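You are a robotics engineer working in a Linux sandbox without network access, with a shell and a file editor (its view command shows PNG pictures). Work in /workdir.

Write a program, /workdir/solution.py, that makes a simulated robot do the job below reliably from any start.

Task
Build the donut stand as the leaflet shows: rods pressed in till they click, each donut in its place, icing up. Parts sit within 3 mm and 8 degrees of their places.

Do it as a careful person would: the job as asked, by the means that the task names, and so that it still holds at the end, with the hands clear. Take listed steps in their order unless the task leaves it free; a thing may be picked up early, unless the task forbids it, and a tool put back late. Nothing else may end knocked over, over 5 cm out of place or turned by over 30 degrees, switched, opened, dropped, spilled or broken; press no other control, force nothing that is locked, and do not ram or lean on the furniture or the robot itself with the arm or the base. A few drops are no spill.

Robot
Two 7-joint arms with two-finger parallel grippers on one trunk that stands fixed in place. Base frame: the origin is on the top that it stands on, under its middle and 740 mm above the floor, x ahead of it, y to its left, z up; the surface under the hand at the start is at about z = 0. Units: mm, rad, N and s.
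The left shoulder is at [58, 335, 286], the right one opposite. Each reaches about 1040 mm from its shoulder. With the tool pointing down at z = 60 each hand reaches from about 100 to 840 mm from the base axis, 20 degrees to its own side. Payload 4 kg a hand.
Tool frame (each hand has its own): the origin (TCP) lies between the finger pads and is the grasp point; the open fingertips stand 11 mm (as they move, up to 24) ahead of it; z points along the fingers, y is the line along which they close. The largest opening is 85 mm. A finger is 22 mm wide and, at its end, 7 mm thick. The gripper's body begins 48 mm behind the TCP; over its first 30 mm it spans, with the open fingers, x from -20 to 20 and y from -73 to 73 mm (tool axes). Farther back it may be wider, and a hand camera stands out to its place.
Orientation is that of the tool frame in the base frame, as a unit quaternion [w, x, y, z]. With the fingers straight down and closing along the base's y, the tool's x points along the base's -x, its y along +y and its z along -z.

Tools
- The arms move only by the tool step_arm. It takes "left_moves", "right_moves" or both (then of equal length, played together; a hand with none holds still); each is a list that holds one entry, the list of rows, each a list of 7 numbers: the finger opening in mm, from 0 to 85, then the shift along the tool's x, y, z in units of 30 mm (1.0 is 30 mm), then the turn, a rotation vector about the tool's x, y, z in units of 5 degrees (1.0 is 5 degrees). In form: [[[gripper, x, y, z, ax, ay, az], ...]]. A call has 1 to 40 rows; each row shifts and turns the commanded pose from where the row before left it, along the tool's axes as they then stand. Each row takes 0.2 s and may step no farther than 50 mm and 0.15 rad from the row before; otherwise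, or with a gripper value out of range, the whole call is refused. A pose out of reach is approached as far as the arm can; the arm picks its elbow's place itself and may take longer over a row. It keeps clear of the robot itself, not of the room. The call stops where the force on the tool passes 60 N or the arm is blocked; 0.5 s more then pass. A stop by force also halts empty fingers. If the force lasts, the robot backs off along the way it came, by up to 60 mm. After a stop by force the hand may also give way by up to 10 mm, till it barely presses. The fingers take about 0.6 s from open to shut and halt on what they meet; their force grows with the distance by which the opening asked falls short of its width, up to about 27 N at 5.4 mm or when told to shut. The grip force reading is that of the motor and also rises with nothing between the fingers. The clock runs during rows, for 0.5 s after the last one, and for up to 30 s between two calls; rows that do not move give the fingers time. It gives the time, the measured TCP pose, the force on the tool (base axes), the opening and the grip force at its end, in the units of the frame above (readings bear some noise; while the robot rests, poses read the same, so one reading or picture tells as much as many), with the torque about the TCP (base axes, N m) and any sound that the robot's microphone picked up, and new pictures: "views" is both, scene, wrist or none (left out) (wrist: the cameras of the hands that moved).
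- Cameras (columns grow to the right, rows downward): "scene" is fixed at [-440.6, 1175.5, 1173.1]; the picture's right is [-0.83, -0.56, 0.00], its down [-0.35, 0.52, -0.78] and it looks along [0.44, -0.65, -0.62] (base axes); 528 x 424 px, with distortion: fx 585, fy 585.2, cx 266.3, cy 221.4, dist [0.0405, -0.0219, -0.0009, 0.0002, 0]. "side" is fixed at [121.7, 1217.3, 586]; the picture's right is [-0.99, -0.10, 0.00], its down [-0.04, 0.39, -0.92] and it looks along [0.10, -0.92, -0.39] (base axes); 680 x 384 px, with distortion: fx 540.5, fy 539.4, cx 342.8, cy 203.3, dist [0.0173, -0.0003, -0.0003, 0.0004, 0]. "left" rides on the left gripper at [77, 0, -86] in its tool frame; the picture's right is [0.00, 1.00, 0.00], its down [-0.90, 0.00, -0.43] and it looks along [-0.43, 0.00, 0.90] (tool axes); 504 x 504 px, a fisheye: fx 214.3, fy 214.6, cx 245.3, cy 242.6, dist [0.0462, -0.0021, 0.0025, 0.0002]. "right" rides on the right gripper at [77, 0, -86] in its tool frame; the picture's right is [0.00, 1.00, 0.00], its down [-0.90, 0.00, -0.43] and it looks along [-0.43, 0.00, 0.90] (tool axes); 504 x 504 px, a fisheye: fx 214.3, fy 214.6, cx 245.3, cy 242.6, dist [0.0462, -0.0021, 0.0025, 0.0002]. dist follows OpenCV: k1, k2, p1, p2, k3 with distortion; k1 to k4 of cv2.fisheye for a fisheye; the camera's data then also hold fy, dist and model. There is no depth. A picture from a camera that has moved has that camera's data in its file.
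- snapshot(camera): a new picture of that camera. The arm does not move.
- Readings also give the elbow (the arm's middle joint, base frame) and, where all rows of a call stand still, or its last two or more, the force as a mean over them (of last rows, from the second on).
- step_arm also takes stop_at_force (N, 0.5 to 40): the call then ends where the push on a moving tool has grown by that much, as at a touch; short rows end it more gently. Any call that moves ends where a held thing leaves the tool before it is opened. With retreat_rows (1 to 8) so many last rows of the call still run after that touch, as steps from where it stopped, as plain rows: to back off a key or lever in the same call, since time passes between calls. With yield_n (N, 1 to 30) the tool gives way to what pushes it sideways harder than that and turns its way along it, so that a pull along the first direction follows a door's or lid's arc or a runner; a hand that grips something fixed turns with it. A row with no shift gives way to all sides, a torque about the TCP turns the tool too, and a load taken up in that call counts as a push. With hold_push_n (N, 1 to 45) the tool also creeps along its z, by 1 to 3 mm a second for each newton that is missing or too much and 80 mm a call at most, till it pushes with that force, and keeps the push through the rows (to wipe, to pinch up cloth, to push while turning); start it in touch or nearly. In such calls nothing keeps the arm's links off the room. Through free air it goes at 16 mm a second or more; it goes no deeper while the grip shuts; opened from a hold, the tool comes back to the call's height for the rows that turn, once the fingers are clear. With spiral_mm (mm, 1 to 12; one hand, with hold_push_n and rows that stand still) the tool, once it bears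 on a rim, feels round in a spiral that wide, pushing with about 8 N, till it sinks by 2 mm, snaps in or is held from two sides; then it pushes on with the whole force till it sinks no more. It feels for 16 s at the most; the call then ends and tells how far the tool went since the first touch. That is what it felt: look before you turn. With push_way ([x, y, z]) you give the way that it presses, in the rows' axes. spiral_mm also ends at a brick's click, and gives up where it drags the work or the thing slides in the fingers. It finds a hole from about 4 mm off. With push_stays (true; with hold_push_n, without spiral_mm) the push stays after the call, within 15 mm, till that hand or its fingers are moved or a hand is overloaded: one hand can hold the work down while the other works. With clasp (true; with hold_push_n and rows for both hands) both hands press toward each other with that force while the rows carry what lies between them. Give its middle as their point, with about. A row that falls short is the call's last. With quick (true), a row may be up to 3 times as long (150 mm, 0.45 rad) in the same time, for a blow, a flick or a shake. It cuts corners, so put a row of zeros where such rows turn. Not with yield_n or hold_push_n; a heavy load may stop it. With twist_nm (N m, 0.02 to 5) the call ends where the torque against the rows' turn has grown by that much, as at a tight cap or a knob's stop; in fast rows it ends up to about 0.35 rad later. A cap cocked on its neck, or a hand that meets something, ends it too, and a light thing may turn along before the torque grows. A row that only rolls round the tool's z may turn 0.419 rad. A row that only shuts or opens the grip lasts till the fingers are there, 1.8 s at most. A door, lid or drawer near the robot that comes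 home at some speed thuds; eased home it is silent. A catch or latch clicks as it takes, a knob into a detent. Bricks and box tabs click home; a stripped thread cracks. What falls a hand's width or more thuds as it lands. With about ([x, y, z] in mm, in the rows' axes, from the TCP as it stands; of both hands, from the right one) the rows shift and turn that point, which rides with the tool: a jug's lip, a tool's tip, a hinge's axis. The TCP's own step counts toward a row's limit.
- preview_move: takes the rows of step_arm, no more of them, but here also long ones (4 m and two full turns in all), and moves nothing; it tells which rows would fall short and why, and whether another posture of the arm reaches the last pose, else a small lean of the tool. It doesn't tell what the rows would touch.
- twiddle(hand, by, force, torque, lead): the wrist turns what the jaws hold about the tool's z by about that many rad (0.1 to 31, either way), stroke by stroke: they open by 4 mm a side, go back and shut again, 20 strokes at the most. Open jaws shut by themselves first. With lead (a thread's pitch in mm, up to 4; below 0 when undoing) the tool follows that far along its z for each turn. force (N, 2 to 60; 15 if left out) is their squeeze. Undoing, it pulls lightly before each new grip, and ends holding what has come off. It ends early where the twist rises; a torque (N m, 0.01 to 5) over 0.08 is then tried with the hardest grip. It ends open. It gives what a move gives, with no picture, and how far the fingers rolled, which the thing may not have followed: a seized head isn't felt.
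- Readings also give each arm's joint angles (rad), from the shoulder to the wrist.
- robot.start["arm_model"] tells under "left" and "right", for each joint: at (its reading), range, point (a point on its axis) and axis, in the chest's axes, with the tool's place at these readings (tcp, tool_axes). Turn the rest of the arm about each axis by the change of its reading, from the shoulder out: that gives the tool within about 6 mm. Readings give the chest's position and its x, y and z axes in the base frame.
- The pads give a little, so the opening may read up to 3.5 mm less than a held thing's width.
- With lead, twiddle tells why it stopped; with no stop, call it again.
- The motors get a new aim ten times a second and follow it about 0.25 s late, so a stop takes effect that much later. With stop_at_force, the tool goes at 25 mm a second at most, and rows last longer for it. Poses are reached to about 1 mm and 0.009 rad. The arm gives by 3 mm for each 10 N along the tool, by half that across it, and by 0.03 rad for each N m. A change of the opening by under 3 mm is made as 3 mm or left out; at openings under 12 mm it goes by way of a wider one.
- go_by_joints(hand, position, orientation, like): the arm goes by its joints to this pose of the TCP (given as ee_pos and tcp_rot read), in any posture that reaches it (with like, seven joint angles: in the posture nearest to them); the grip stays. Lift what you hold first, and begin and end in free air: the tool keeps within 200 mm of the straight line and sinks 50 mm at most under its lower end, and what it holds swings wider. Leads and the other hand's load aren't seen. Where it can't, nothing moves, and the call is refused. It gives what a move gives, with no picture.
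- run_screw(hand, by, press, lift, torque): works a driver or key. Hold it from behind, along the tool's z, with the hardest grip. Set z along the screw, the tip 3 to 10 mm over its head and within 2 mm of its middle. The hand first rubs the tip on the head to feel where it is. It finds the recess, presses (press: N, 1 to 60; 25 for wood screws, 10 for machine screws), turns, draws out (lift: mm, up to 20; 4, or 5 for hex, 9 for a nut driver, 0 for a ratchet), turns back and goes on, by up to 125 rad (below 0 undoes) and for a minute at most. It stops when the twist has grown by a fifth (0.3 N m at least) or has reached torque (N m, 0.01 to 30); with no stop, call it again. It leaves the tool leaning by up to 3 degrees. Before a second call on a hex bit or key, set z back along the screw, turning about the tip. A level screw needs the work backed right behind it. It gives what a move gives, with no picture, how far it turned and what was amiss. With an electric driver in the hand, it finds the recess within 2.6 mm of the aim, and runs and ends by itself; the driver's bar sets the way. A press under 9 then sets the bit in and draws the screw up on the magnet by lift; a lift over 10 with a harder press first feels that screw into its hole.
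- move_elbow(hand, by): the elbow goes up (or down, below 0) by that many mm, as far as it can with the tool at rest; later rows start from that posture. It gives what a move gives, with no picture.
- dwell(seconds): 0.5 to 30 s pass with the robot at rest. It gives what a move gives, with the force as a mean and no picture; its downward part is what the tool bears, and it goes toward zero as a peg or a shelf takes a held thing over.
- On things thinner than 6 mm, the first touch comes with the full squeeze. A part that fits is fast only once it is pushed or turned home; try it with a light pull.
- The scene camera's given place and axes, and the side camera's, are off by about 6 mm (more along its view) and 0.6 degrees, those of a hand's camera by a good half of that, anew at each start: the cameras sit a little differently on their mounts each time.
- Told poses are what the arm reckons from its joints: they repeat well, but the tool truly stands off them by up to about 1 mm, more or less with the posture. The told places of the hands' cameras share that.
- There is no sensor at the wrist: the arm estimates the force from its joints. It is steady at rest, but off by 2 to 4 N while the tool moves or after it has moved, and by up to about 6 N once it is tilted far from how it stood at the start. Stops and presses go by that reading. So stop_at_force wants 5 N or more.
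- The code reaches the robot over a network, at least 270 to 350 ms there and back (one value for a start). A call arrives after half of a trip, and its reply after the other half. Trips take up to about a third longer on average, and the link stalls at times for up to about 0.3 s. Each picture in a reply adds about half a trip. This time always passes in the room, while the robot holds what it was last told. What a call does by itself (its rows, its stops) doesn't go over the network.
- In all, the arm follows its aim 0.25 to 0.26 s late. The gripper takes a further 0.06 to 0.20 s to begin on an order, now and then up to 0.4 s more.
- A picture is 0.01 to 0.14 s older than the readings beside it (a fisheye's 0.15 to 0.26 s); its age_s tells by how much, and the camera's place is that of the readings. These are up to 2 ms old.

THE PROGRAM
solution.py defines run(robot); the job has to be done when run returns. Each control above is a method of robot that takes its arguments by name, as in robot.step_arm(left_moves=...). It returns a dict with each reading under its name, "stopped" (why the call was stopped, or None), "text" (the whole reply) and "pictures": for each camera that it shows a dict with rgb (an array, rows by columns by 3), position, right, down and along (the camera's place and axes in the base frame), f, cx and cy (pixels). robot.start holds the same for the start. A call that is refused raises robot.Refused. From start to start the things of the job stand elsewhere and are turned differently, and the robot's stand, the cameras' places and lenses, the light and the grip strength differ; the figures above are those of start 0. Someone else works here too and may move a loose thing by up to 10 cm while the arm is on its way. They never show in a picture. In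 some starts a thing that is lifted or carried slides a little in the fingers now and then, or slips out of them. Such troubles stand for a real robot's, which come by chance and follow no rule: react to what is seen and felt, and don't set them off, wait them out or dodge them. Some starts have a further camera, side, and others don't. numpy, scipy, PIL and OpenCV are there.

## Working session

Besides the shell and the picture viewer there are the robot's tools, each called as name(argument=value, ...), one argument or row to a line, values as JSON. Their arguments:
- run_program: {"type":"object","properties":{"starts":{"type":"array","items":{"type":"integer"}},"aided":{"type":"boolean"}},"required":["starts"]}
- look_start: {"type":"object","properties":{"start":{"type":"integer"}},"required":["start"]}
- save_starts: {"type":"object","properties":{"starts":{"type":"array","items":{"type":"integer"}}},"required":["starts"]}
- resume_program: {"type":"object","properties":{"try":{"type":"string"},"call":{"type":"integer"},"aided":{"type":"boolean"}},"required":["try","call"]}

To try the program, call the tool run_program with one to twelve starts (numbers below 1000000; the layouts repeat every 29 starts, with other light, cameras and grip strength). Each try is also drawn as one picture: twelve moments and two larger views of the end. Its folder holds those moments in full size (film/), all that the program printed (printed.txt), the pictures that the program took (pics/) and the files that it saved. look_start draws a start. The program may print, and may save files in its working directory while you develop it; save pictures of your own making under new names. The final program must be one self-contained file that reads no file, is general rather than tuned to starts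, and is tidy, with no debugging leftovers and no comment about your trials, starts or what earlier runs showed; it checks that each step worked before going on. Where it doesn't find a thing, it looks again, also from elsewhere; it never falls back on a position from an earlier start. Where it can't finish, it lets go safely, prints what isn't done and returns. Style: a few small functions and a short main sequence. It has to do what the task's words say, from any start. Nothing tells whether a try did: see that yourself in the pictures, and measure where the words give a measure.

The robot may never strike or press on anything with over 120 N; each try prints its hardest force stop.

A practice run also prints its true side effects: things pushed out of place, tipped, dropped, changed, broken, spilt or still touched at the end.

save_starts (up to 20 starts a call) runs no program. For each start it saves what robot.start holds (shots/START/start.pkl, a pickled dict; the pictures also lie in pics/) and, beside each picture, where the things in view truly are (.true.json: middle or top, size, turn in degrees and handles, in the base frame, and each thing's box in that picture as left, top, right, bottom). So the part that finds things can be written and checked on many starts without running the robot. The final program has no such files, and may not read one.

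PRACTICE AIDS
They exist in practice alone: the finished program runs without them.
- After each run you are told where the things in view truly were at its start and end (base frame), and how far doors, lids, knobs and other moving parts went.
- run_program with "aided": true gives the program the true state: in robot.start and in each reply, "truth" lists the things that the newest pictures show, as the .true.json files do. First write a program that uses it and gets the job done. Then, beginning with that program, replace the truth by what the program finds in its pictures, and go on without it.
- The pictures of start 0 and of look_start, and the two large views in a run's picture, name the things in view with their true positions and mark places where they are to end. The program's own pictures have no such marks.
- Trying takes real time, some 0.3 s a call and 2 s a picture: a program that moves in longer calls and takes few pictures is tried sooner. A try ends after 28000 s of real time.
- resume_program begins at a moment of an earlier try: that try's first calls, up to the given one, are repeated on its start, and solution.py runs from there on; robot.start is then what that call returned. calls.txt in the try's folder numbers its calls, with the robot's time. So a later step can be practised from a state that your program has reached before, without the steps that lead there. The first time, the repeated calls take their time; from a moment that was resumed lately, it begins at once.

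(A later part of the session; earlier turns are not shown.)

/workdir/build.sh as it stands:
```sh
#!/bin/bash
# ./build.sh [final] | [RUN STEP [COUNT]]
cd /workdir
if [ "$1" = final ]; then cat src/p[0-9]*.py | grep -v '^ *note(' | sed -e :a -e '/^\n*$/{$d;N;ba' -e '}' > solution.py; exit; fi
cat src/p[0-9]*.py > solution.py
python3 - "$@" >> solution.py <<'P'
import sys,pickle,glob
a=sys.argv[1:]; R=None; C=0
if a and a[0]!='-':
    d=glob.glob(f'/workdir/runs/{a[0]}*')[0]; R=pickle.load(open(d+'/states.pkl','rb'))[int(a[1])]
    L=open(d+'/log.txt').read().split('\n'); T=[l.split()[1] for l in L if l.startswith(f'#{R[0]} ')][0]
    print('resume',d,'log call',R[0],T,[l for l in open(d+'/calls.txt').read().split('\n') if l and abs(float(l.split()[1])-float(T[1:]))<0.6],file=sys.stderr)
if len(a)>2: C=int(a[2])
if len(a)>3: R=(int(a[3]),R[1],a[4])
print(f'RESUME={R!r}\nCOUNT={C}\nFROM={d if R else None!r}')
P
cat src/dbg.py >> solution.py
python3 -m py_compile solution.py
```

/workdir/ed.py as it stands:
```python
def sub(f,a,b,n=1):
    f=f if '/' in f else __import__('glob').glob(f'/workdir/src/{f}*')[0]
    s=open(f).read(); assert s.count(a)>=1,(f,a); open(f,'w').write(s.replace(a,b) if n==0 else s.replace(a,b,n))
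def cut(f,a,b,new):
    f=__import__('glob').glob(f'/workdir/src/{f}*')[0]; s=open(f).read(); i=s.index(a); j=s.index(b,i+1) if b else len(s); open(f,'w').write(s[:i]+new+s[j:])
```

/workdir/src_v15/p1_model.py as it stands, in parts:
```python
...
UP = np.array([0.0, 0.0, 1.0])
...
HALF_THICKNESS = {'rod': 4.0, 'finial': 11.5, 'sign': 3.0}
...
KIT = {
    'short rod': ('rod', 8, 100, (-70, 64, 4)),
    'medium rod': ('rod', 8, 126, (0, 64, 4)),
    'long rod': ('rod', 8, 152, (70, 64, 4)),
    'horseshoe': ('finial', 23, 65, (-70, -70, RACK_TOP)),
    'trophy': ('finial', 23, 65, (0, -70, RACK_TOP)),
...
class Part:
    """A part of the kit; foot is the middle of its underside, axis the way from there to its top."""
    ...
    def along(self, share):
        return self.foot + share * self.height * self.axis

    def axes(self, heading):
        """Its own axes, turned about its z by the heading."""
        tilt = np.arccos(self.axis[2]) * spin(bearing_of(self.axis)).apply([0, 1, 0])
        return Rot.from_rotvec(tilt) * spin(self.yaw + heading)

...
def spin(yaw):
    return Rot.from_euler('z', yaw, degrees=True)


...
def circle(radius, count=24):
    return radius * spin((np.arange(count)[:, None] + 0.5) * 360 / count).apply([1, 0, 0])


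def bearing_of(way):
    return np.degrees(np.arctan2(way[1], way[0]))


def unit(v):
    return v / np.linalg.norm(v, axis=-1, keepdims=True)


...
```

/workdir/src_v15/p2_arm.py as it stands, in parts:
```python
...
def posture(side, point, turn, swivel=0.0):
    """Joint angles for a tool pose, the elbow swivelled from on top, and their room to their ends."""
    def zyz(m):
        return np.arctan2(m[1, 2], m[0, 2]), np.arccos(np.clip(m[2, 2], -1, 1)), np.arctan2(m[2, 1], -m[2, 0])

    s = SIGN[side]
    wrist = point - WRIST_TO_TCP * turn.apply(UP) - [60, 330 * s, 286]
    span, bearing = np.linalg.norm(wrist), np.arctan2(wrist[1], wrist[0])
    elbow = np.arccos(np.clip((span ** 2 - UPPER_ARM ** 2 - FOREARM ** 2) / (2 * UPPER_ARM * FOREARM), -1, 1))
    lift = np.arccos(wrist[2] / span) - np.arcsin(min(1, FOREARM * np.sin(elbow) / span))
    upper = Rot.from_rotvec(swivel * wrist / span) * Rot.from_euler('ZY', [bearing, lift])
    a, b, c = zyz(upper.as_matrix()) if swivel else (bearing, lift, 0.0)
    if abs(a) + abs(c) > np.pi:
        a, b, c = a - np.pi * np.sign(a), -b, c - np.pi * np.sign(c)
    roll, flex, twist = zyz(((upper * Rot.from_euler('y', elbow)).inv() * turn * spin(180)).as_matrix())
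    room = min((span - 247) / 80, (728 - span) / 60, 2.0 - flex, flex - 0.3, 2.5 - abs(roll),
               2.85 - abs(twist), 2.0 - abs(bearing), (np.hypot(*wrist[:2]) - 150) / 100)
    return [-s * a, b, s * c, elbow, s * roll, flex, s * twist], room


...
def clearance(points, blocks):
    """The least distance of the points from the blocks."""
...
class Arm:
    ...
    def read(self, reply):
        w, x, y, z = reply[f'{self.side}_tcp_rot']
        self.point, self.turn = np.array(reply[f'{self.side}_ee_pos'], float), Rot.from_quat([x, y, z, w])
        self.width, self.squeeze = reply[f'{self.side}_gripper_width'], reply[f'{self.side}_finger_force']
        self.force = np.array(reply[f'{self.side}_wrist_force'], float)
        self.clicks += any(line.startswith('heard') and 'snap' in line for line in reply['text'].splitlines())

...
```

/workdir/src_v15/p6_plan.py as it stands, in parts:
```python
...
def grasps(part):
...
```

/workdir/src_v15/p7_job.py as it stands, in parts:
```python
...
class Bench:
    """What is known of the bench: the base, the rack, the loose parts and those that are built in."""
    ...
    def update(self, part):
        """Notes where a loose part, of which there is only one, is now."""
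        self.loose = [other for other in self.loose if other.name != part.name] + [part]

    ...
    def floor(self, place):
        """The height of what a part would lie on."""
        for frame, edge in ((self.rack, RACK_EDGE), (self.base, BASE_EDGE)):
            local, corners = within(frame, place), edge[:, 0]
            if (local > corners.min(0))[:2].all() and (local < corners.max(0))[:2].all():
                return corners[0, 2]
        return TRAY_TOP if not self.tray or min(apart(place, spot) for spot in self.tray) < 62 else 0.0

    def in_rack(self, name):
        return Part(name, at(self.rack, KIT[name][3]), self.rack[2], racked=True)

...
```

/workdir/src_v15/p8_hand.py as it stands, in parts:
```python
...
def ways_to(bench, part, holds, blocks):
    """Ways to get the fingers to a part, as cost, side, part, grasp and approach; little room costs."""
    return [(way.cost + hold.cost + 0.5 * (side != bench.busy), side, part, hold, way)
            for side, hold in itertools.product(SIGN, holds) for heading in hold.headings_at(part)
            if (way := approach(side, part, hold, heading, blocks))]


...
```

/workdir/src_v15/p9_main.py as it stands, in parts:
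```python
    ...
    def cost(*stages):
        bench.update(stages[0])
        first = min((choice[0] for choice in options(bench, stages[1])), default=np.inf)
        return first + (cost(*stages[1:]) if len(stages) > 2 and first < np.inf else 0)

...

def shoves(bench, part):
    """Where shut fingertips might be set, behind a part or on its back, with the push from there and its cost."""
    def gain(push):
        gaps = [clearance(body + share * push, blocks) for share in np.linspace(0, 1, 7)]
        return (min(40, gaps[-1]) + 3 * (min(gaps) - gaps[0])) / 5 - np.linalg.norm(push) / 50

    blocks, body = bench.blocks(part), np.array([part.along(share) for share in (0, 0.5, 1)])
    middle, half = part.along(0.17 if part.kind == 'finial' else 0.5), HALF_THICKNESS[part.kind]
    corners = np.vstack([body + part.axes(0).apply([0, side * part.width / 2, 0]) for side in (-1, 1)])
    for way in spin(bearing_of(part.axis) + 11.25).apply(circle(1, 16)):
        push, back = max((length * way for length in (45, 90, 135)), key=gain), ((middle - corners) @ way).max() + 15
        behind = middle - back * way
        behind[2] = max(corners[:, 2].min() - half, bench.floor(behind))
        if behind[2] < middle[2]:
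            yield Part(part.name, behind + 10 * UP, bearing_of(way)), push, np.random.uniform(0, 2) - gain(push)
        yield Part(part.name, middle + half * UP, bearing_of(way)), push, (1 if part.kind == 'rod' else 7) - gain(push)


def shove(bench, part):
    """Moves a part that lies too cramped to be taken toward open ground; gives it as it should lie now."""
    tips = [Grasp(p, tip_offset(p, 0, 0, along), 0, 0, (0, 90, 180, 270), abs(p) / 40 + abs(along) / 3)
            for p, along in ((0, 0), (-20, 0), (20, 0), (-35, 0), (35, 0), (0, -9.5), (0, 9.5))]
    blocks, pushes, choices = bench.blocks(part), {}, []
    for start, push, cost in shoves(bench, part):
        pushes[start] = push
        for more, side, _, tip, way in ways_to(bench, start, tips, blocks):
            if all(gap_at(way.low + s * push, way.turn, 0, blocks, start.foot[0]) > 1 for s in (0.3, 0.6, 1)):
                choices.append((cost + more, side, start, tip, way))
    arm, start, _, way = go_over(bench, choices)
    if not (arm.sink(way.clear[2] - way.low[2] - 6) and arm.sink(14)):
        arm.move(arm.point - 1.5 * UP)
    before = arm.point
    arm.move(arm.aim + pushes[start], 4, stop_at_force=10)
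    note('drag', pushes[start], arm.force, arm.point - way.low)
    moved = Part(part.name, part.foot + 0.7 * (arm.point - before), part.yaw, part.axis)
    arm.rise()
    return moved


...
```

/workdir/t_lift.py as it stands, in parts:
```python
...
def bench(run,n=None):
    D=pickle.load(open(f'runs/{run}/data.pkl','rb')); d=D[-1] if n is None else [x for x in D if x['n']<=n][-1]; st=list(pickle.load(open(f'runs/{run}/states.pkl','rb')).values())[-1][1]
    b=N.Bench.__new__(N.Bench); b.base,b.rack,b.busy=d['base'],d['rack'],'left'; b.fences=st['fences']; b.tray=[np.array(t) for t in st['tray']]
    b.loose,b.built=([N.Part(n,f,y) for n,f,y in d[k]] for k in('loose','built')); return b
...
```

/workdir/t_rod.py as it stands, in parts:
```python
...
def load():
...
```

```bash
cd /workdir && python3 - <<'E'
from ed import *
sub('p2',"    if abs(a) + abs(c) > np.pi:\n","    if abs(a) + abs(c) > 4.4:\n")
E
cat > t_shove.py <<'E'
from t_lift import *
import collections
np.set_printoptions(precision=0,suppress=True)
def go_over(b,ch):
    import inspect
    pushes=inspect.currentframe().f_back.f_locals['pushes']
    seen=set()
    for c,s,p,g,w in sorted(ch,key=lambda c:c[0]):
        if p in seen: continue
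        seen.add(p)
        moved=N.Part(PART.name,PART.foot+0.85*pushes[p],PART.yaw,PART.axis); b.update(moved)
        print('    %.1f'%c,s,g.pitch,'from',p.foot-PART.along(.5),'push',pushes[p],'grasps then',len(N.ways_to(b,moved,N.grasps(moved),b.blocks(moved))))
        if len(seen)==3: break
    raise Stop
N.go_over=go_over
def bench2(run):
    st=list(pickle.load(open(f'runs/{run}/states.pkl','rb')).values())[-1][1]
    b=N.Bench.__new__(N.Bench); b.base,b.rack,b.busy=np.array(st['base']),np.array(st['rack']),'right'; b.fences=st['fences']; b.tray=[np.array(t) for t in st['tray']]
    b.loose,b.built=([N.Part(n,np.array(f),y) for n,f,y in st[k]] for k in('loose','built')); b.setbacks=collections.Counter()
    import re
    m=re.findall(r'stock \[(.*?)\]',open(f'runs/{run}/log.txt').read())[-1]; b.rack=np.array(m.split(),float)
    b.loose=[b.in_rack(p.name) if p.home else p for p in b.loose]
    return b
cases=[('064_start159','medium rod',(281.5,-203.9,24.3),(.1,.99,-.02)),('064_start159','medium rod',(276.2,-243.7,24.3),(.1,.99,.02)),('064_start159','medium rod',(272.9,-280.4,25),(.1,.99,.02)),('064_start159','medium rod',(265.7,-288,23.8),(.11,.99,.01)),
('064_start167','short rod',(257.2,-161.2,24.4),(.69,.72,0)),('064_start167','short rod',(234,-185,24.9),(.69,.72,0)),
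('063_start162','short rod',(440.3,64.8,4),(.01,1,-.04)),('063_start162','short rod',(422.3,62.5,4),(.5,-.87,0)),('061_start146','long rod',(367.3,-343.6,4.7),(.99,.11,-.02)),('063_start158','short rod',(303.5,-82,27.5),(.24,-.97,0))]
if __name__=='__main__':
  for run,name,m,ax in cases[int(sys.argv[1])::2]:
    b=bench2(run); ax=N.unit(np.array(ax,float)); PART=N.Part(name,np.array(m)-N.KIT[name][2]/2*ax,N.bearing_of(ax),ax); b.update(PART)
    print(run,name,m,'grasps',len(N.ways_to(b,PART,N.grasps(PART),b.blocks(PART)))); t=time.time()
    try: N.shove(b,PART)
    except Stop: print('   ',round(time.time()-t,1),'s')
E
python3 - <<'E'
from ed import *
cut('p9','def shoves(','def shove(','''def shoves(bench, part):
    """Where shut fingertips might be set, behind a part or on its back, with the push from there and its cost."""
    def gain(push):
        gaps = [clearance(body + share * push, blocks) for share in np.linspace(0, 1, 7)]
        room = np.mean([min(40, clearance(point[None], blocks)) for point in body + push])
        return (room + 3 * (min(gaps) - gaps[0])) / 5 - np.linalg.norm(push) / 60

    blocks, body = bench.blocks(part), np.linspace(part.foot, part.along(1), 9)
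    middle, half = part.along(0.17 if part.kind == 'finial' else 0.5), HALF_THICKNESS[part.kind]
    corners = np.vstack([body + part.axes(0).apply([0, side * part.width / 2, 0]) for side in (-1, 1)])
    leads, dragging = ((0, 0.4 * part.height), 1) if part.kind == 'rod' else ((0,), 7)
    for way in spin(bearing_of(part.axis) + 11.25).apply(circle(1, 16)):
        push, back = max((length * way for length in (45, 90, 135)), key=gain), ((middle - corners) @ way).max() + 15
        behind = middle - back * way
        behind[2] = max(corners[:, 2].min() - half, bench.floor(behind))
        if behind[2] < middle[2]:
            yield Part(part.name, behind + 10 * UP, bearing_of(way)), push, np.random.uniform(0, 2) - gain(push)
        for spot in middle + np.outer(leads, part.axis) * (way @ part.axis):
            yield Part(part.name, spot + half * UP, bearing_of(way)), push, dragging - gain(push)


''')
E
./build.sh - 0 0; export OMP_NUM_THREADS=1; python3 t_shove.py 0 > /tmp/a.txt 2>&1 & python3 t_shove.py 1 > /tmp/b.txt 2>&1; wait; cat /tmp/a.txt /tmp/b.txt; cat ed.py
```

```text
064_start159 medium rod (281.5, -203.9, 24.3) grasps 0
    1.1 right 35 from [ -5. -50.   5.] push [ -5. -45.   0.] grasps then 0
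    1.2 right 0 from [ 8. 78.  5.] push [ -5. -45.   0.] grasps then 0
    1.5 right -20 from [0. 0. 4.] push [ -5. -45.   0.] grasps then 0
    9.0 s
064_start159 medium rod (272.9, -280.4, 25) grasps 0
    0.1 right -20 from [ 8. 78.  5.] push [ -5. -45.   0.] grasps then 0
    0.6 right -20 from [0. 0. 4.] push [ -5. -45.   0.] grasps then 0
    1.1 right -20 from [ 5. 50.  5.] push [ 5. 45.  0.] grasps then 0
    5.9 s
064_start167 short rod (257.2, -161.2, 24.4) grasps 0
    -0.1 right 20 from [28. 29.  4.] push [31. 32.  0.] grasps then 7
    0.6 right 0 from [26. 27.  4.] push [41. 18.  0.] grasps then 0
    4.3 right 20 from [20. 20.  4.] push [-2. 90.  0.] grasps then 26
    7.5 s
063_start162 short rod (440.3, 64.8, 4) grasps 0
    -0.6 right 0 from [ 0. 40.  2.] push [ 1. 90.  0.] grasps then 0
    4.9 right 0 from [ 0. 37.  3.] push [-17.  42.   0.] grasps then 0
    5.6 right 0 from [0. 0. 4.] push [-17.  42.   0.] grasps then 0
    6.9 s
061_start146 long rod (367.3, -343.6, 4.7) grasps 0
    -0.7 right 0 from [0. 0. 4.] push [-5. 45.  0.] grasps then 47
    -0.7 right 0 from [0. 0. 4.] push [-5. 45.  0.] grasps then 47
    6.7 right 0 from [0. 0. 4.] push [-45.  -5.   0.] grasps then 0
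    5.3 s
064_start159 medium rod (276.2, -243.7, 24.3) grasps 0
    -0.3 right -20 from [0. 0. 4.] push [ 5. 45.  0.] grasps then 2
    -0.0 right 20 from [0. 0. 4.] push [ -5. -45.   0.] grasps then 0
    0.2 right -20 from [ 5. 50.  5.] push [ 5. 45.  0.] grasps then 2
    6.5 s
064_start159 medium rod (265.7, -288, 23.8) grasps 0
    4.7 s
064_start167 short rod (234, -185, 24.9) grasps 0
    5.7 s
063_start162 short rod (422.3, 62.5, 4) grasps 0
    -0.3 right 0 from [-14.  25.   4.] push [12. 43.  0.] grasps then 29
    1.1 right 0 from [-18.  32.   4.] push [-6. 45.  0.] grasps then 29
    4.3 right 0 from [-20.  35.   4.] push [-22.  39.   0.] grasps then 0
    6.5 s
063_start158 short rod (303.5, -82, 27.5) grasps 7
    -6.2 right 20 from [-30. -22.   6.] push [36. 27.  0.] grasps then 20
    -5.6 right 0 from [  7. -27.   4.] push [ 39. -23.   0.] grasps then 30
    -5.5 right 0 from [  9. -36.   4.] push [ 27. -36.   0.] grasps then 23
    14.4 s
def sub(f,a,b,n=1):
    f=f if '/' in f else __import__('glob').glob(f'/workdir/src/{f}*')[0]
    s=open(f).read(); assert s.count(a)>=1,(f,a); open(f,'w').write(s.replace(a,b) if n==0 else s.replace(a,b,n))
def cut(f,a,b,new):
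    f=__import__('glob').glob(f'/workdir/src/{f}*')[0]; s=open(f).read(); i=s.index(a); j=s.index(b,i+1) if b else len(s); open(f,'w').write(s[:i]+new+s[j:])
```

```bash
cd /workdir && ./build.sh final && python3 lint.py; ./build.sh - 0 0 && tail -3 solution.py; rm -rf src_v16; cp -r src src_v16
```

```text
BIG resting_place 25
unused top []
undefined set()
1856 lines
    try: _run(_Spy(robot))
    except Exception: print(_tb.format_exc()[-900:])
    finally: _pk.dump(_DATA,open('data.pkl','wb'))
```

run_program(
  starts=[168,169,170,171,172,173,174,175,176,177],
)

```text
start 168: the program ran to its end; ended at 1456 s after 797 calls; force stops 0; side effects: none; picture: runs/065_start168/film.png
truly, at the start (base frame, mm): marble base middle [217.0, 80.0, 12.0], turned 36.0 degrees; oak disc middle [351.0, -174.0, 26.0], turned -103.0 degrees; strawberry ring donut middle [291.0, 455.0, 18.0], turned -136.0 degrees; vanilla ring donut middle [369.0, 445.0, 18.0], turned -89.0 degrees; chocolate ring donut middle [212.0, 464.0, 18.0], turned -42.0 degrees; horseshoe finial middle [282.0, -163.0, 52.0], turned -103.0 degrees; oak disc middle [335.0, -247.0, 26.0], turned -103.0 degrees; chocolate ring donut middle [202.0, 386.0, 18.0], turned 146.0 degrees; strawberry ring donut middle [281.0, 376.0, 18.0], turned -167.0 degrees; vanilla ring donut middle [359.0, 366.0, 18.0], turned -120.0 degrees; strawberry ring donut middle [271.0, 298.0, 18.0], turned -73.0 degrees; trophy finial middle [266.0, -231.0, 51.0], turned -103.0 degrees; oak disc middle [318.0, -320.0, 26.0], turned -103.0 degrees; vanilla ring donut middle [349.0, 288.0, 18.0], turned 115.0 degrees; chocolate ring donut middle [193.0, 308.0, 18.0], turned 162.0 degrees; rose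 finial middle [251.0, -300.0, 51.0], turned -103.0 degrees
truly, at the end (base frame, mm): marble base middle [217.0, 80.0, 12.0], turned 36.0 degrees; oak disc middle [285.0, 148.0, 30.0], turned -88.0 degrees; strawberry ring donut middle [207.0, 95.0, 126.0], turned -61.0 degrees; vanilla ring donut middle [208.0, 94.0, 100.0], turned -33.0 degrees; chocolate ring donut middle [130.0, 39.0, 100.0], turned -65.0 degrees; horseshoe finial middle [131.0, 37.0, 153.0], turned 36.0 degrees; oak disc middle [207.0, 93.0, 29.0], turned -168.0 degrees; chocolate ring donut middle [284.0, 149.0, 74.0], turned 103.0 degrees; strawberry ring donut middle [207.0, 94.0, 74.0], turned -132.0 degrees; vanilla ring donut middle [132.0, 38.0, 74.0], turned -85.0 degrees; strawberry ring donut middle [130.0, 37.0, 48.0], turned -102.0 degrees; trophy finial middle [208.0, 92.0, 178.0], turned 36.0 degrees; oak disc middle [130.0, 37.0, 30.0], turned -145.0 degrees; vanilla ring donut middle [284.0, 149.0, 48.0], turned 90.0 degrees; chocolate ring donut middle [207.0, 94.0, 48.0], turned -144.0 degrees; rose finial middle [285.0, 148.0, 126.0], turned 35.0 degrees
The donut stand is built.

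start 169: the program ran to its end; ended at 1484 s after 817 calls; force stops 0; side effects: none; picture: runs/065_start169/film.png
truly, at the start (base frame, mm): marble base middle [224.0, 41.0, 12.0], turned -139.0 degrees; oak disc middle [311.0, -166.0, 26.0], turned -90.0 degrees; strawberry ring donut middle [296.0, 408.0, 18.0], turned -128.0 degrees; vanilla ring donut middle [375.0, 409.0, 18.0], turned -81.0 degrees; chocolate ring donut middle [217.0, 407.0, 18.0], turned -34.0 degrees; horseshoe finial middle [241.0, -172.0, 52.0], turned -90.0 degrees; oak disc middle [312.0, -241.0, 26.0], turned -90.0 degrees; chocolate ring donut middle [218.0, 328.0, 18.0], turned 154.0 degrees; strawberry ring donut middle [297.0, 329.0, 18.0], turned -159.0 degrees; vanilla ring donut middle [376.0, 330.0, 18.0], turned -112.0 degrees; strawberry ring donut middle [298.0, 250.0, 18.0], turned -65.0 degrees; trophy finial middle [242.0, -242.0, 51.0], turned -90.0 degrees; oak disc middle [312.0, -316.0, 26.0], turned -90.0 degrees; vanilla ring donut middle [377.0, 251.0, 18.0], turned 123.0 degrees; chocolate ring donut middle [219.0, 249.0, 18.0], turned 170.0 degrees; rose finial middle [242.0, -312.0, 51.0], turned -90.0 degrees
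truly, at the end (base frame, mm): marble base middle [224.0, 41.0, 12.0], turned -139.0 degrees; oak disc middle [235.0, 29.0, 29.0], turned -146.0 degrees; strawberry ring donut middle [234.0, 29.0, 126.0], turned 153.0 degrees; vanilla ring donut middle [235.0, 30.0, 100.0], turned -39.0 degrees; chocolate ring donut middle [305.0, 91.0, 100.0], turned 26.0 degrees; horseshoe finial middle [306.0, 91.0, 153.0], turned -139.0 degrees; oak disc middle [163.0, -34.0, 30.0], turned -70.0 degrees; chocolate ring donut middle [162.0, -36.0, 74.0], turned -169.0 degrees; strawberry ring donut middle [235.0, 28.0, 74.0], turned 23.0 degrees; vanilla ring donut middle [306.0, 89.0, 74.0], turned -92.0 degrees; strawberry ring donut middle [307.0, 90.0, 48.0], turned -127.0 degrees; trophy finial middle [234.0, 29.0, 178.0], turned -139.0 degrees; oak disc middle [306.0, 92.0, 30.0], turned 175.0 degrees; vanilla ring donut middle [162.0, -35.0, 48.0], turned -138.0 degrees; chocolate ring donut middle [234.0, 27.0, 48.0], turned -127.0 degrees; rose finial middle [163.0, -34.0, 126.0], turned -139.0 degrees
The donut stand is built.

start 170: the program ran to its end; ended at 1623 s after 829 calls; force stops 0; side effects: none; picture: runs/065_start170/film.png
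truly, at the start (base frame, mm): marble base middle [350.0, 35.0, 12.0], turned 104.0 degrees; oak disc middle [293.0, -193.0, 26.0], turned -89.0 degrees; strawberry ring donut middle [304.0, 415.0, 18.0], turned -129.0 degrees; vanilla ring donut middle [383.0, 415.0, 18.0], turned -82.0 degrees; chocolate ring donut middle [225.0, 416.0, 18.0], turned -35.0 degrees; horseshoe finial middle [223.0, -199.0, 52.0], turned -89.0 degrees; oak disc middle [294.0, -268.0, 26.0], turned -89.0 degrees; chocolate ring donut middle [224.0, 337.0, 18.0], turned 153.0 degrees; strawberry ring donut middle [303.0, 336.0, 18.0], turned -160.0 degrees; vanilla ring donut middle [382.0, 336.0, 18.0], turned -113.0 degrees; strawberry ring donut middle [303.0, 257.0, 18.0], turned -66.0 degrees; trophy finial middle [224.0, -269.0, 51.0], turned -89.0 degrees; oak disc middle [295.0, -343.0, 26.0], turned -89.0 degrees; vanilla ring donut middle [381.0, 257.0, 18.0], turned 122.0 degrees; chocolate ring donut middle [224.0, 258.0, 18.0], turned 169.0 degrees; rose finial middle [225.0, -339.0, 51.0], turned -89.0 degrees
truly, at the end (base frame, mm): marble base middle [350.0, 35.0, 12.0], turned 104.0 degrees; oak disc middle [334.0, 32.0, 29.0], turned 0.0 degrees; strawberry ring donut middle [336.0, 31.0, 126.0], turned -26.0 degrees; vanilla ring donut middle [335.0, 30.0, 100.0], turned 23.0 degrees; chocolate ring donut middle [357.0, -60.0, 100.0], turned -173.0 degrees; horseshoe finial middle [357.0, -61.0, 153.0], turned 103.0 degrees; oak disc middle [312.0, 124.0, 30.0], turned 94.0 degrees; chocolate ring donut middle [311.0, 125.0, 74.0], turned -5.0 degrees; strawberry ring donut middle [334.0, 32.0, 74.0], turned 43.0 degrees; vanilla ring donut middle [357.0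, -62.0, 74.0], turned -52.0 degrees; strawberry ring donut middle [358.0, -62.0, 48.0], turned -84.0 degrees; trophy finial middle [335.0, 31.0, 178.0], turned 103.0 degrees; oak disc middle [356.0, -61.0, 30.0], turned -161.0 degrees; vanilla ring donut middle [313.0, 124.0, 48.0], turned 23.0 degrees; chocolate ring donut middle [336.0, 32.0, 48.0], turned -126.0 degrees; rose finial middle [313.0, 124.0, 126.0], turned 103.0 degrees
The vanilla (middle): it is not where it should be.
The donut stand is built.

start 171: the program ran to its end; ended at 1485 s after 795 calls; force stops 0; side effects: none; picture: runs/065_start171/film.png
truly, at the start (base frame, mm): marble base middle [252.0, 57.0, 12.0], turned 152.0 degrees; oak disc middle [356.0, -210.0, 26.0], turned -104.0 degrees; strawberry ring donut middle [320.0, 414.0, 18.0], turned -129.0 degrees; vanilla ring donut middle [399.0, 414.0, 18.0], turned -82.0 degrees; chocolate ring donut middle [241.0, 414.0, 18.0], turned -35.0 degrees; horseshoe finial middle [287.0, -198.0, 52.0], turned -104.0 degrees; oak disc middle [338.0, -283.0, 26.0], turned -104.0 degrees; chocolate ring donut middle [241.0, 335.0, 18.0], turned 153.0 degrees; strawberry ring donut middle [320.0, 335.0, 18.0], turned -160.0 degrees; vanilla ring donut middle [399.0, 335.0, 18.0], turned -113.0 degrees; strawberry ring donut middle [320.0, 256.0, 18.0], turned -66.0 degrees; trophy finial middle [270.0, -265.0, 51.0], turned -104.0 degrees; oak disc middle [319.0, -355.0, 26.0], turned -104.0 degrees; vanilla ring donut middle [399.0, 256.0, 18.0], turned 122.0 degrees; chocolate ring donut middle [241.0, 256.0, 18.0], turned 169.0 degrees; rose finial middle [252.0, -334.0, 51.0], turned -104.0 degrees
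truly, at the end (base frame, mm): marble base middle [252.0, 57.0, 12.0], turned 152.0 degrees; oak disc middle [160.0, 88.0, 30.0], turned 82.0 degrees; strawberry ring donut middle [243.0, 43.0, 126.0], turned -98.0 degrees; vanilla ring donut middle [245.0, 45.0, 100.0], turned -113.0 degrees; chocolate ring donut middle [330.0, -1.0, 100.0], turned 38.0 degrees; horseshoe finial middle [329.0, -1.0, 153.0], turned 152.0 degrees; oak disc middle [245.0, 44.0, 29.0], turned -12.0 degrees; chocolate ring donut middle [244.0, 43.0, 48.0], turned -154.0 degrees; strawberry ring donut middle [328.0, -2.0, 48.0], turned -166.0 degrees; vanilla ring donut middle [329.0, -2.0, 74.0], turned 1.0 degrees; strawberry ring donut middle [245.0, 45.0, 74.0], turned 108.0 degrees; trophy finial middle [245.0, 43.0, 178.0], turned 152.0 degrees; oak disc middle [329.0, -2.0, 30.0], turned -172.0 degrees; vanilla ring donut middle [162.0, 87.0, 48.0], turned -47.0 degrees; chocolate ring donut middle [161.0, 89.0, 74.0], turned -20.0 degrees; rose finial middle [160.0, 87.0, 126.0], turned 152.0 degrees
The donut stand is built.

start 172: the program ran to its end; ended at 1589 s after 824 calls; force stops 0; side effects: none; picture: runs/065_start172/film.png
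truly, at the start (base frame, mm): marble base middle [281.0, 32.0, 12.0], turned -19.0 degrees; oak disc middle [302.0, -189.0, 26.0], turned -86.0 degrees; strawberry ring donut middle [293.0, 407.0, 18.0], turned -135.0 degrees; vanilla ring donut middle [371.0, 399.0, 18.0], turned -88.0 degrees; chocolate ring donut middle [214.0, 414.0, 18.0], turned -41.0 degrees; horseshoe finial middle [233.0, -199.0, 52.0], turned -86.0 degrees; oak disc middle [307.0, -264.0, 26.0], turned -86.0 degrees; chocolate ring donut middle [206.0, 336.0, 18.0], turned 147.0 degrees; strawberry ring donut middle [285.0, 328.0, 18.0], turned -166.0 degrees; vanilla ring donut middle [364.0, 320.0, 18.0], turned -119.0 degrees; strawberry ring donut middle [277.0, 249.0, 18.0], turned -72.0 degrees; trophy finial middle [237.0, -269.0, 51.0], turned -86.0 degrees; oak disc middle [312.0, -339.0, 26.0], turned -86.0 degrees; vanilla ring donut middle [356.0, 242.0, 18.0], turned 116.0 degrees; chocolate ring donut middle [199.0, 257.0, 18.0], turned 163.0 degrees; rose finial middle [242.0, -339.0, 51.0], turned -86.0 degrees
truly, at the end (base frame, mm): marble base middle [281.0, 32.0, 12.0], turned -19.0 degrees; oak disc middle [196.0, 79.0, 30.0], turned -9.0 degrees; strawberry ring donut middle [286.0, 49.0, 126.0], turned -36.0 degrees; vanilla ring donut middle [287.0, 48.0, 100.0], turned -25.0 degrees; chocolate ring donut middle [195.0, 80.0, 100.0], turned -140.0 degrees; horseshoe finial middle [196.0, 78.0, 153.0], turned -20.0 degrees; oak disc middle [286.0, 47.0, 29.0], turned 176.0 degrees; chocolate ring donut middle [376.0, 16.0, 74.0], turned -91.0 degrees; strawberry ring donut middle [286.0, 47.0, 74.0], turned -166.0 degrees; vanilla ring donut middle [197.0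, 78.0, 74.0], turned 89.0 degrees; strawberry ring donut middle [197.0, 77.0, 48.0], turned 108.0 degrees; trophy finial middle [286.0, 47.0, 178.0], turned -20.0 degrees; oak disc middle [376.0, 15.0, 30.0], turned 155.0 degrees; vanilla ring donut middle [375.0, 17.0, 48.0], turned 137.0 degrees; chocolate ring donut middle [285.0, 48.0, 48.0], turned -20.0 degrees; rose finial middle [376.0, 16.0, 126.0], turned -20.0 degrees
The disc (left): the fingers met something.
The donut stand is built.

start 173: the program ran to its end; ended at 1548 s after 783 calls; force stops 0; side effects: none; picture: runs/065_start173/film.png
truly, at the start (base frame, mm): marble base middle [280.0, 40.0, 12.0], turned 99.0 degrees; oak disc middle [266.0, -182.0, 26.0], turned -75.0 degrees; strawberry ring donut middle [297.0, 419.0, 18.0], turned -129.0 degrees; vanilla ring donut middle [376.0, 419.0, 18.0], turned -82.0 degrees; chocolate ring donut middle [218.0, 419.0, 18.0], turned -35.0 degrees; horseshoe finial middle [199.0, -205.0, 52.0], turned -75.0 degrees; oak disc middle [284.0, -255.0, 26.0], turned -75.0 degrees; chocolate ring donut middle [218.0, 340.0, 18.0], turned 153.0 degrees; strawberry ring donut middle [297.0, 340.0, 18.0], turned -160.0 degrees; vanilla ring donut middle [376.0, 340.0, 18.0], turned -113.0 degrees; strawberry ring donut middle [297.0, 261.0, 18.0], turned -66.0 degrees; trophy finial middle [217.0, -273.0, 51.0], turned -75.0 degrees; oak disc middle [303.0, -328.0, 26.0], turned -75.0 degrees; vanilla ring donut middle [376.0, 261.0, 18.0], turned 122.0 degrees; chocolate ring donut middle [218.0, 261.0, 18.0], turned 169.0 degrees; rose finial middle [234.0, -341.0, 51.0], turned -75.0 degrees
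truly, at the end (base frame, mm): marble base middle [280.0, 40.0, 12.0], turned 99.0 degrees; oak disc middle [250.0, 132.0, 30.0], turned 123.0 degrees; strawberry ring donut middle [264.0, 37.0, 126.0], turned 130.0 degrees; vanilla ring donut middle [265.0, 37.0, 100.0], turned -5.0 degrees; chocolate ring donut middle [281.0, -56.0, 100.0], turned 163.0 degrees; horseshoe finial middle [279.0, -57.0, 153.0], turned 99.0 degrees; oak disc middle [279.0, -57.0, 30.0], turned -57.0 degrees; chocolate ring donut middle [251.0, 134.0, 74.0], turned 11.0 degrees; strawberry ring donut middle [265.0, 40.0, 74.0], turned 20.0 degrees; vanilla ring donut middle [280.0, -57.0, 74.0], turned -54.0 degrees; strawberry ring donut middle [279.0, -58.0, 48.0], turned -49.0 degrees; trophy finial middle [265.0, 38.0, 178.0], turned 98.0 degrees; oak disc middle [264.0, 37.0, 29.0], turned 52.0 degrees; vanilla ring donut middle [250.0, 132.0, 48.0], turned -161.0 degrees; chocolate ring donut middle [263.0, 38.0, 48.0], turned -10.0 degrees; rose finial middle [250.0, 132.0, 126.0], turned 98.0 degrees
The donut stand is built.

start 174: the program ran to its end; ended at 1492 s after 791 calls; force stops 0; side effects: none; picture: runs/065_start174/film.png
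truly, at the start (base frame, mm): marble base middle [279.0, 38.0, 12.0], turned -113.0 degrees; oak disc middle [269.0, -210.0, 26.0], turned -70.0 degrees; strawberry ring donut middle [320.0, 414.0, 18.0], turned -129.0 degrees; vanilla ring donut middle [399.0, 414.0, 18.0], turned -82.0 degrees; chocolate ring donut middle [241.0, 414.0, 18.0], turned -35.0 degrees; horseshoe finial middle [205.0, -238.0, 52.0], turned -70.0 degrees; oak disc middle [294.0, -281.0, 26.0], turned -70.0 degrees; chocolate ring donut middle [241.0, 335.0, 18.0], turned 153.0 degrees; strawberry ring donut middle [320.0, 335.0, 18.0], turned -160.0 degrees; vanilla ring donut middle [399.0, 335.0, 18.0], turned -113.0 degrees; strawberry ring donut middle [320.0, 256.0, 18.0], turned -66.0 degrees; trophy finial middle [228.0, -304.0, 51.0], turned -70.0 degrees; oak disc middle [319.0, -351.0, 26.0], turned -70.0 degrees; vanilla ring donut middle [399.0, 256.0, 18.0], turned 122.0 degrees; chocolate ring donut middle [241.0, 256.0, 18.0], turned 169.0 degrees; rose finial middle [252.0, -370.0, 51.0], turned -70.0 degrees
truly, at the end (base frame, mm): marble base middle [279.0, 38.0, 12.0], turned -113.0 degrees; oak disc middle [332.0, 118.0, 30.0], turned -178.0 degrees; strawberry ring donut middle [293.0, 31.0, 126.0], turned -105.0 degrees; vanilla ring donut middle [295.0, 32.0, 100.0], turned -119.0 degrees; chocolate ring donut middle [331.0, 119.0, 100.0], turned 10.0 degrees; horseshoe finial middle [331.0, 119.0, 153.0], turned -114.0 degrees; oak disc middle [256.0, -56.0, 30.0], turned -144.0 degrees; chocolate ring donut middle [255.0, -55.0, 74.0], turned -178.0 degrees; strawberry ring donut middle [293.0, 31.0, 74.0], turned 48.0 degrees; vanilla ring donut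 middle [330.0, 118.0, 74.0], turned 12.0 degrees; strawberry ring donut middle [333.0, 119.0, 48.0], turned 139.0 degrees; trophy finial middle [293.0, 32.0, 178.0], turned -114.0 degrees; oak disc middle [293.0, 31.0, 29.0], turned -69.0 degrees; vanilla ring donut middle [255.0, -54.0, 48.0], turned 67.0 degrees; chocolate ring donut middle [293.0, 32.0, 48.0], turned -142.0 degrees; rose finial middle [256.0, -56.0, 126.0], turned -114.0 degrees
The donut stand is built.

start 175: the program ran to its end; ended at 1673 s after 854 calls; force stops 0; side effects: none; picture: runs/065_start175/film.png
truly, at the start (base frame, mm): marble base middle [266.0, -164.0, 12.0], turned 18.0 degrees; oak disc middle [330.0, -381.0, 26.0], turned -84.0 degrees; strawberry ring donut middle [209.0, 213.0, 18.0], turned -124.0 degrees; vanilla ring donut middle [288.0, 220.0, 18.0], turned -77.0 degrees; chocolate ring donut middle [131.0, 207.0, 18.0], turned -30.0 degrees; horseshoe finial middle [260.0, -393.0, 52.0], turned -84.0 degrees; oak disc middle [338.0, -455.0, 26.0], turned -84.0 degrees; chocolate ring donut middle [137.0, 128.0, 18.0], turned 158.0 degrees; strawberry ring donut middle [216.0, 135.0, 18.0], turned -155.0 degrees; vanilla ring donut middle [295.0, 141.0, 18.0], turned -108.0 degrees; strawberry ring donut middle [223.0, 56.0, 18.0], turned -61.0 degrees; trophy finial middle [268.0, -463.0, 51.0], turned -84.0 degrees; oak disc middle [346.0, -530.0, 26.0], turned -84.0 degrees; vanilla ring donut middle [302.0, 63.0, 18.0], turned 127.0 degrees; chocolate ring donut middle [144.0, 49.0, 18.0], turned 174.0 degrees; rose finial middle [275.0, -533.0, 51.0], turned -84.0 degrees
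truly, at the end (base frame, mm): marble base middle [266.0, -164.0, 12.0], turned 18.0 degrees; oak disc middle [171.0, -178.0, 30.0], turned -45.0 degrees; strawberry ring donut middle [171.0, -177.0, 48.0], turned -25.0 degrees; vanilla ring donut middle [350.0, -119.0, 48.0], turned -41.0 degrees; chocolate ring donut middle [261.0, -147.0, 48.0], turned 145.0 degrees; horseshoe finial middle [170.0, -179.0, 153.0], turned 18.0 degrees; oak disc middle [351.0, -119.0, 30.0], turned -139.0 degrees; chocolate ring donut middle [350.0, -117.0, 74.0], turned 16.0 degrees; strawberry ring donut middle [261.0, -147.0, 126.0], turned -18.0 degrees; vanilla ring donut middle [261.0, -147.0, 100.0], turned 11.0 degrees; strawberry ring donut middle [261.0, -147.0, 74.0], turned 74.0 degrees; trophy finial middle [261.0, -149.0, 178.0], turned 18.0 degrees; oak disc middle [261.0, -148.0, 29.0], turned -146.0 degrees; vanilla ring donut middle [171.0, -177.0, 74.0], turned -94.0 degrees; chocolate ring donut middle [171.0, -177.0, 100.0], turned -112.0 degrees; rose finial middle [351.0, -119.0, 126.0], turned 18.0 degrees
The medium rod (left): it slipped out of the fingers.
The donut stand is built.

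start 176: the program ran to its end; ended at 2873 s after 1345 calls; force stops 0; side effects: none; picture: runs/065_start176/film.png
truly, at the start (base frame, mm): marble base middle [228.0, 44.0, 12.0], turned -29.0 degrees; oak disc middle [265.0, -191.0, 26.0], turned -73.0 degrees; strawberry ring donut middle [294.0, 405.0, 18.0], turned -133.0 degrees; vanilla ring donut middle [372.0, 399.0, 18.0], turned -86.0 degrees; chocolate ring donut middle [215.0, 411.0, 18.0], turned -39.0 degrees; horseshoe finial middle [200.0, -216.0, 52.0], turned -73.0 degrees; oak disc middle [287.0, -262.0, 26.0], turned -73.0 degrees; chocolate ring donut middle [209.0, 332.0, 18.0], turned 149.0 degrees; strawberry ring donut middle [288.0, 326.0, 18.0], turned -164.0 degrees; vanilla ring donut middle [367.0, 320.0, 18.0], turned -117.0 degrees; strawberry ring donut middle [282.0, 247.0, 18.0], turned -70.0 degrees; trophy finial middle [221.0, -283.0, 51.0], turned -73.0 degrees; oak disc middle [310.0, -334.0, 26.0], turned -73.0 degrees; vanilla ring donut middle [361.0, 242.0, 18.0], turned 118.0 degrees; chocolate ring donut middle [203.0, 253.0, 18.0], turned 165.0 degrees; rose finial middle [242.0, -350.0, 51.0], turned -73.0 degrees
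truly, at the end (base frame, mm): marble base middle [228.0, 44.0, 12.0], turned -29.0 degrees; oak disc middle [153.0, 105.0, 30.0], turned 7.0 degrees; strawberry ring donut middle [236.0, 58.0, 126.0], turned -106.0 degrees; vanilla ring donut middle [236.0, 57.0, 100.0], turned -17.0 degrees; chocolate ring donut middle [152.0, 104.0, 100.0], turned -129.0 degrees; horseshoe finial middle [200.0, -217.0, 52.0], turned -73.0 degrees; oak disc middle [318.0, 12.0, 30.0], turned -173.0 degrees; chocolate ring donut middle [318.0, 11.0, 74.0], turned 142.0 degrees; strawberry ring donut middle [236.0, 58.0, 74.0], turned -97.0 degrees; vanilla ring donut middle [153.0, 104.0, 74.0], turned -45.0 degrees; strawberry ring donut middle [154.0, 105.0, 48.0], turned 56.0 degrees; trophy finial middle [221.0, -283.0, 51.0], turned -73.0 degrees; oak disc middle [236.0, 58.0, 29.0], turned 95.0 degrees; vanilla ring donut middle [319.0, 12.0, 48.0], turned 167.0 degrees; chocolate ring donut middle [236.0, 57.0, 48.0], turned -146.0 degrees; rose finial middle [198.0, -449.0, 10.0], turned -137.0 degrees
The strawberry (left): it slipped out of the fingers.
The rose (right): it does not come to rest in its place.
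The rose (right): it slipped out of the fingers.
The rose (right): the fingers met something.
The rose (right): the fingers met something.
The rose (right): the fingers met something.
The rose (right): the fingers met something.
The rose (right): the fingers met something.
The rose (right): the fingers met something.
The rose (right): the fingers met something.
The rose (right): the fingers met something.
Stopped: the rose could not be built in. Not done: rose (right), horseshoe (left), trophy (middle), sign (slot)

start 177: the program ran to its end; ended at 1475 s after 787 calls; force stops 0; side effects: none; picture: runs/065_start177/film.png
truly, at the start (base frame, mm): marble base middle [277.0, -353.0, 12.0], turned -87.0 degrees; oak disc middle [262.0, -557.0, 26.0], turned -90.0 degrees; strawberry ring donut middle [320.0, 14.0, 18.0], turned -129.0 degrees; vanilla ring donut middle [399.0, 14.0, 18.0], turned -82.0 degrees; chocolate ring donut middle [241.0, 14.0, 18.0], turned -35.0 degrees; horseshoe finial middle [192.0, -563.0, 52.0], turned -90.0 degrees; oak disc middle [263.0, -632.0, 26.0], turned -90.0 degrees; chocolate ring donut middle [241.0, -65.0, 18.0], turned 153.0 degrees; strawberry ring donut middle [320.0, -65.0, 18.0], turned -160.0 degrees; vanilla ring donut middle [399.0, -65.0, 18.0], turned -113.0 degrees; strawberry ring donut middle [320.0, -144.0, 18.0], turned -66.0 degrees; trophy finial middle [193.0, -633.0, 51.0], turned -90.0 degrees; oak disc middle [263.0, -707.0, 26.0], turned -90.0 degrees; vanilla ring donut middle [399.0, -144.0, 18.0], turned 122.0 degrees; chocolate ring donut middle [241.0, -144.0, 18.0], turned 169.0 degrees; rose finial middle [193.0, -703.0, 51.0], turned -90.0 degrees
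truly, at the end (base frame, mm): marble base middle [277.0, -353.0, 12.0], turned -87.0 degrees; oak disc middle [299.0, -447.0, 30.0], turned -176.0 degrees; strawberry ring donut middle [293.0, -353.0, 74.0], turned -155.0 degrees; vanilla ring donut middle [298.0, -447.0, 48.0], turned 30.0 degrees; chocolate ring donut middle [299.0, -447.0, 74.0], turned -101.0 degrees; horseshoe finial middle [288.0, -257.0, 153.0], turned -87.0 degrees; oak disc middle [293.0, -353.0, 29.0], turned 167.0 degrees; chocolate ring donut middle [294.0, -353.0, 48.0], turned 106.0 degrees; strawberry ring donut middle [288.0, -258.0, 48.0], turned -87.0 degrees; vanilla ring donut middle [288.0, -258.0, 74.0], turned -179.0 degrees; strawberry ring donut middle [292.0, -352.0, 126.0], turned -92.0 degrees; trophy finial middle [293.0, -352.0, 178.0], turned -87.0 degrees; oak disc middle [288.0, -257.0, 30.0], turned -73.0 degrees; vanilla ring donut middle [293.0, -351.0, 100.0], turned -7.0 degrees; chocolate ring donut middle [288.0, -256.0, 100.0], turned -117.0 degrees; rose finial middle [298.0, -448.0, 126.0], turned -87.0 degrees
The donut stand is built.
```

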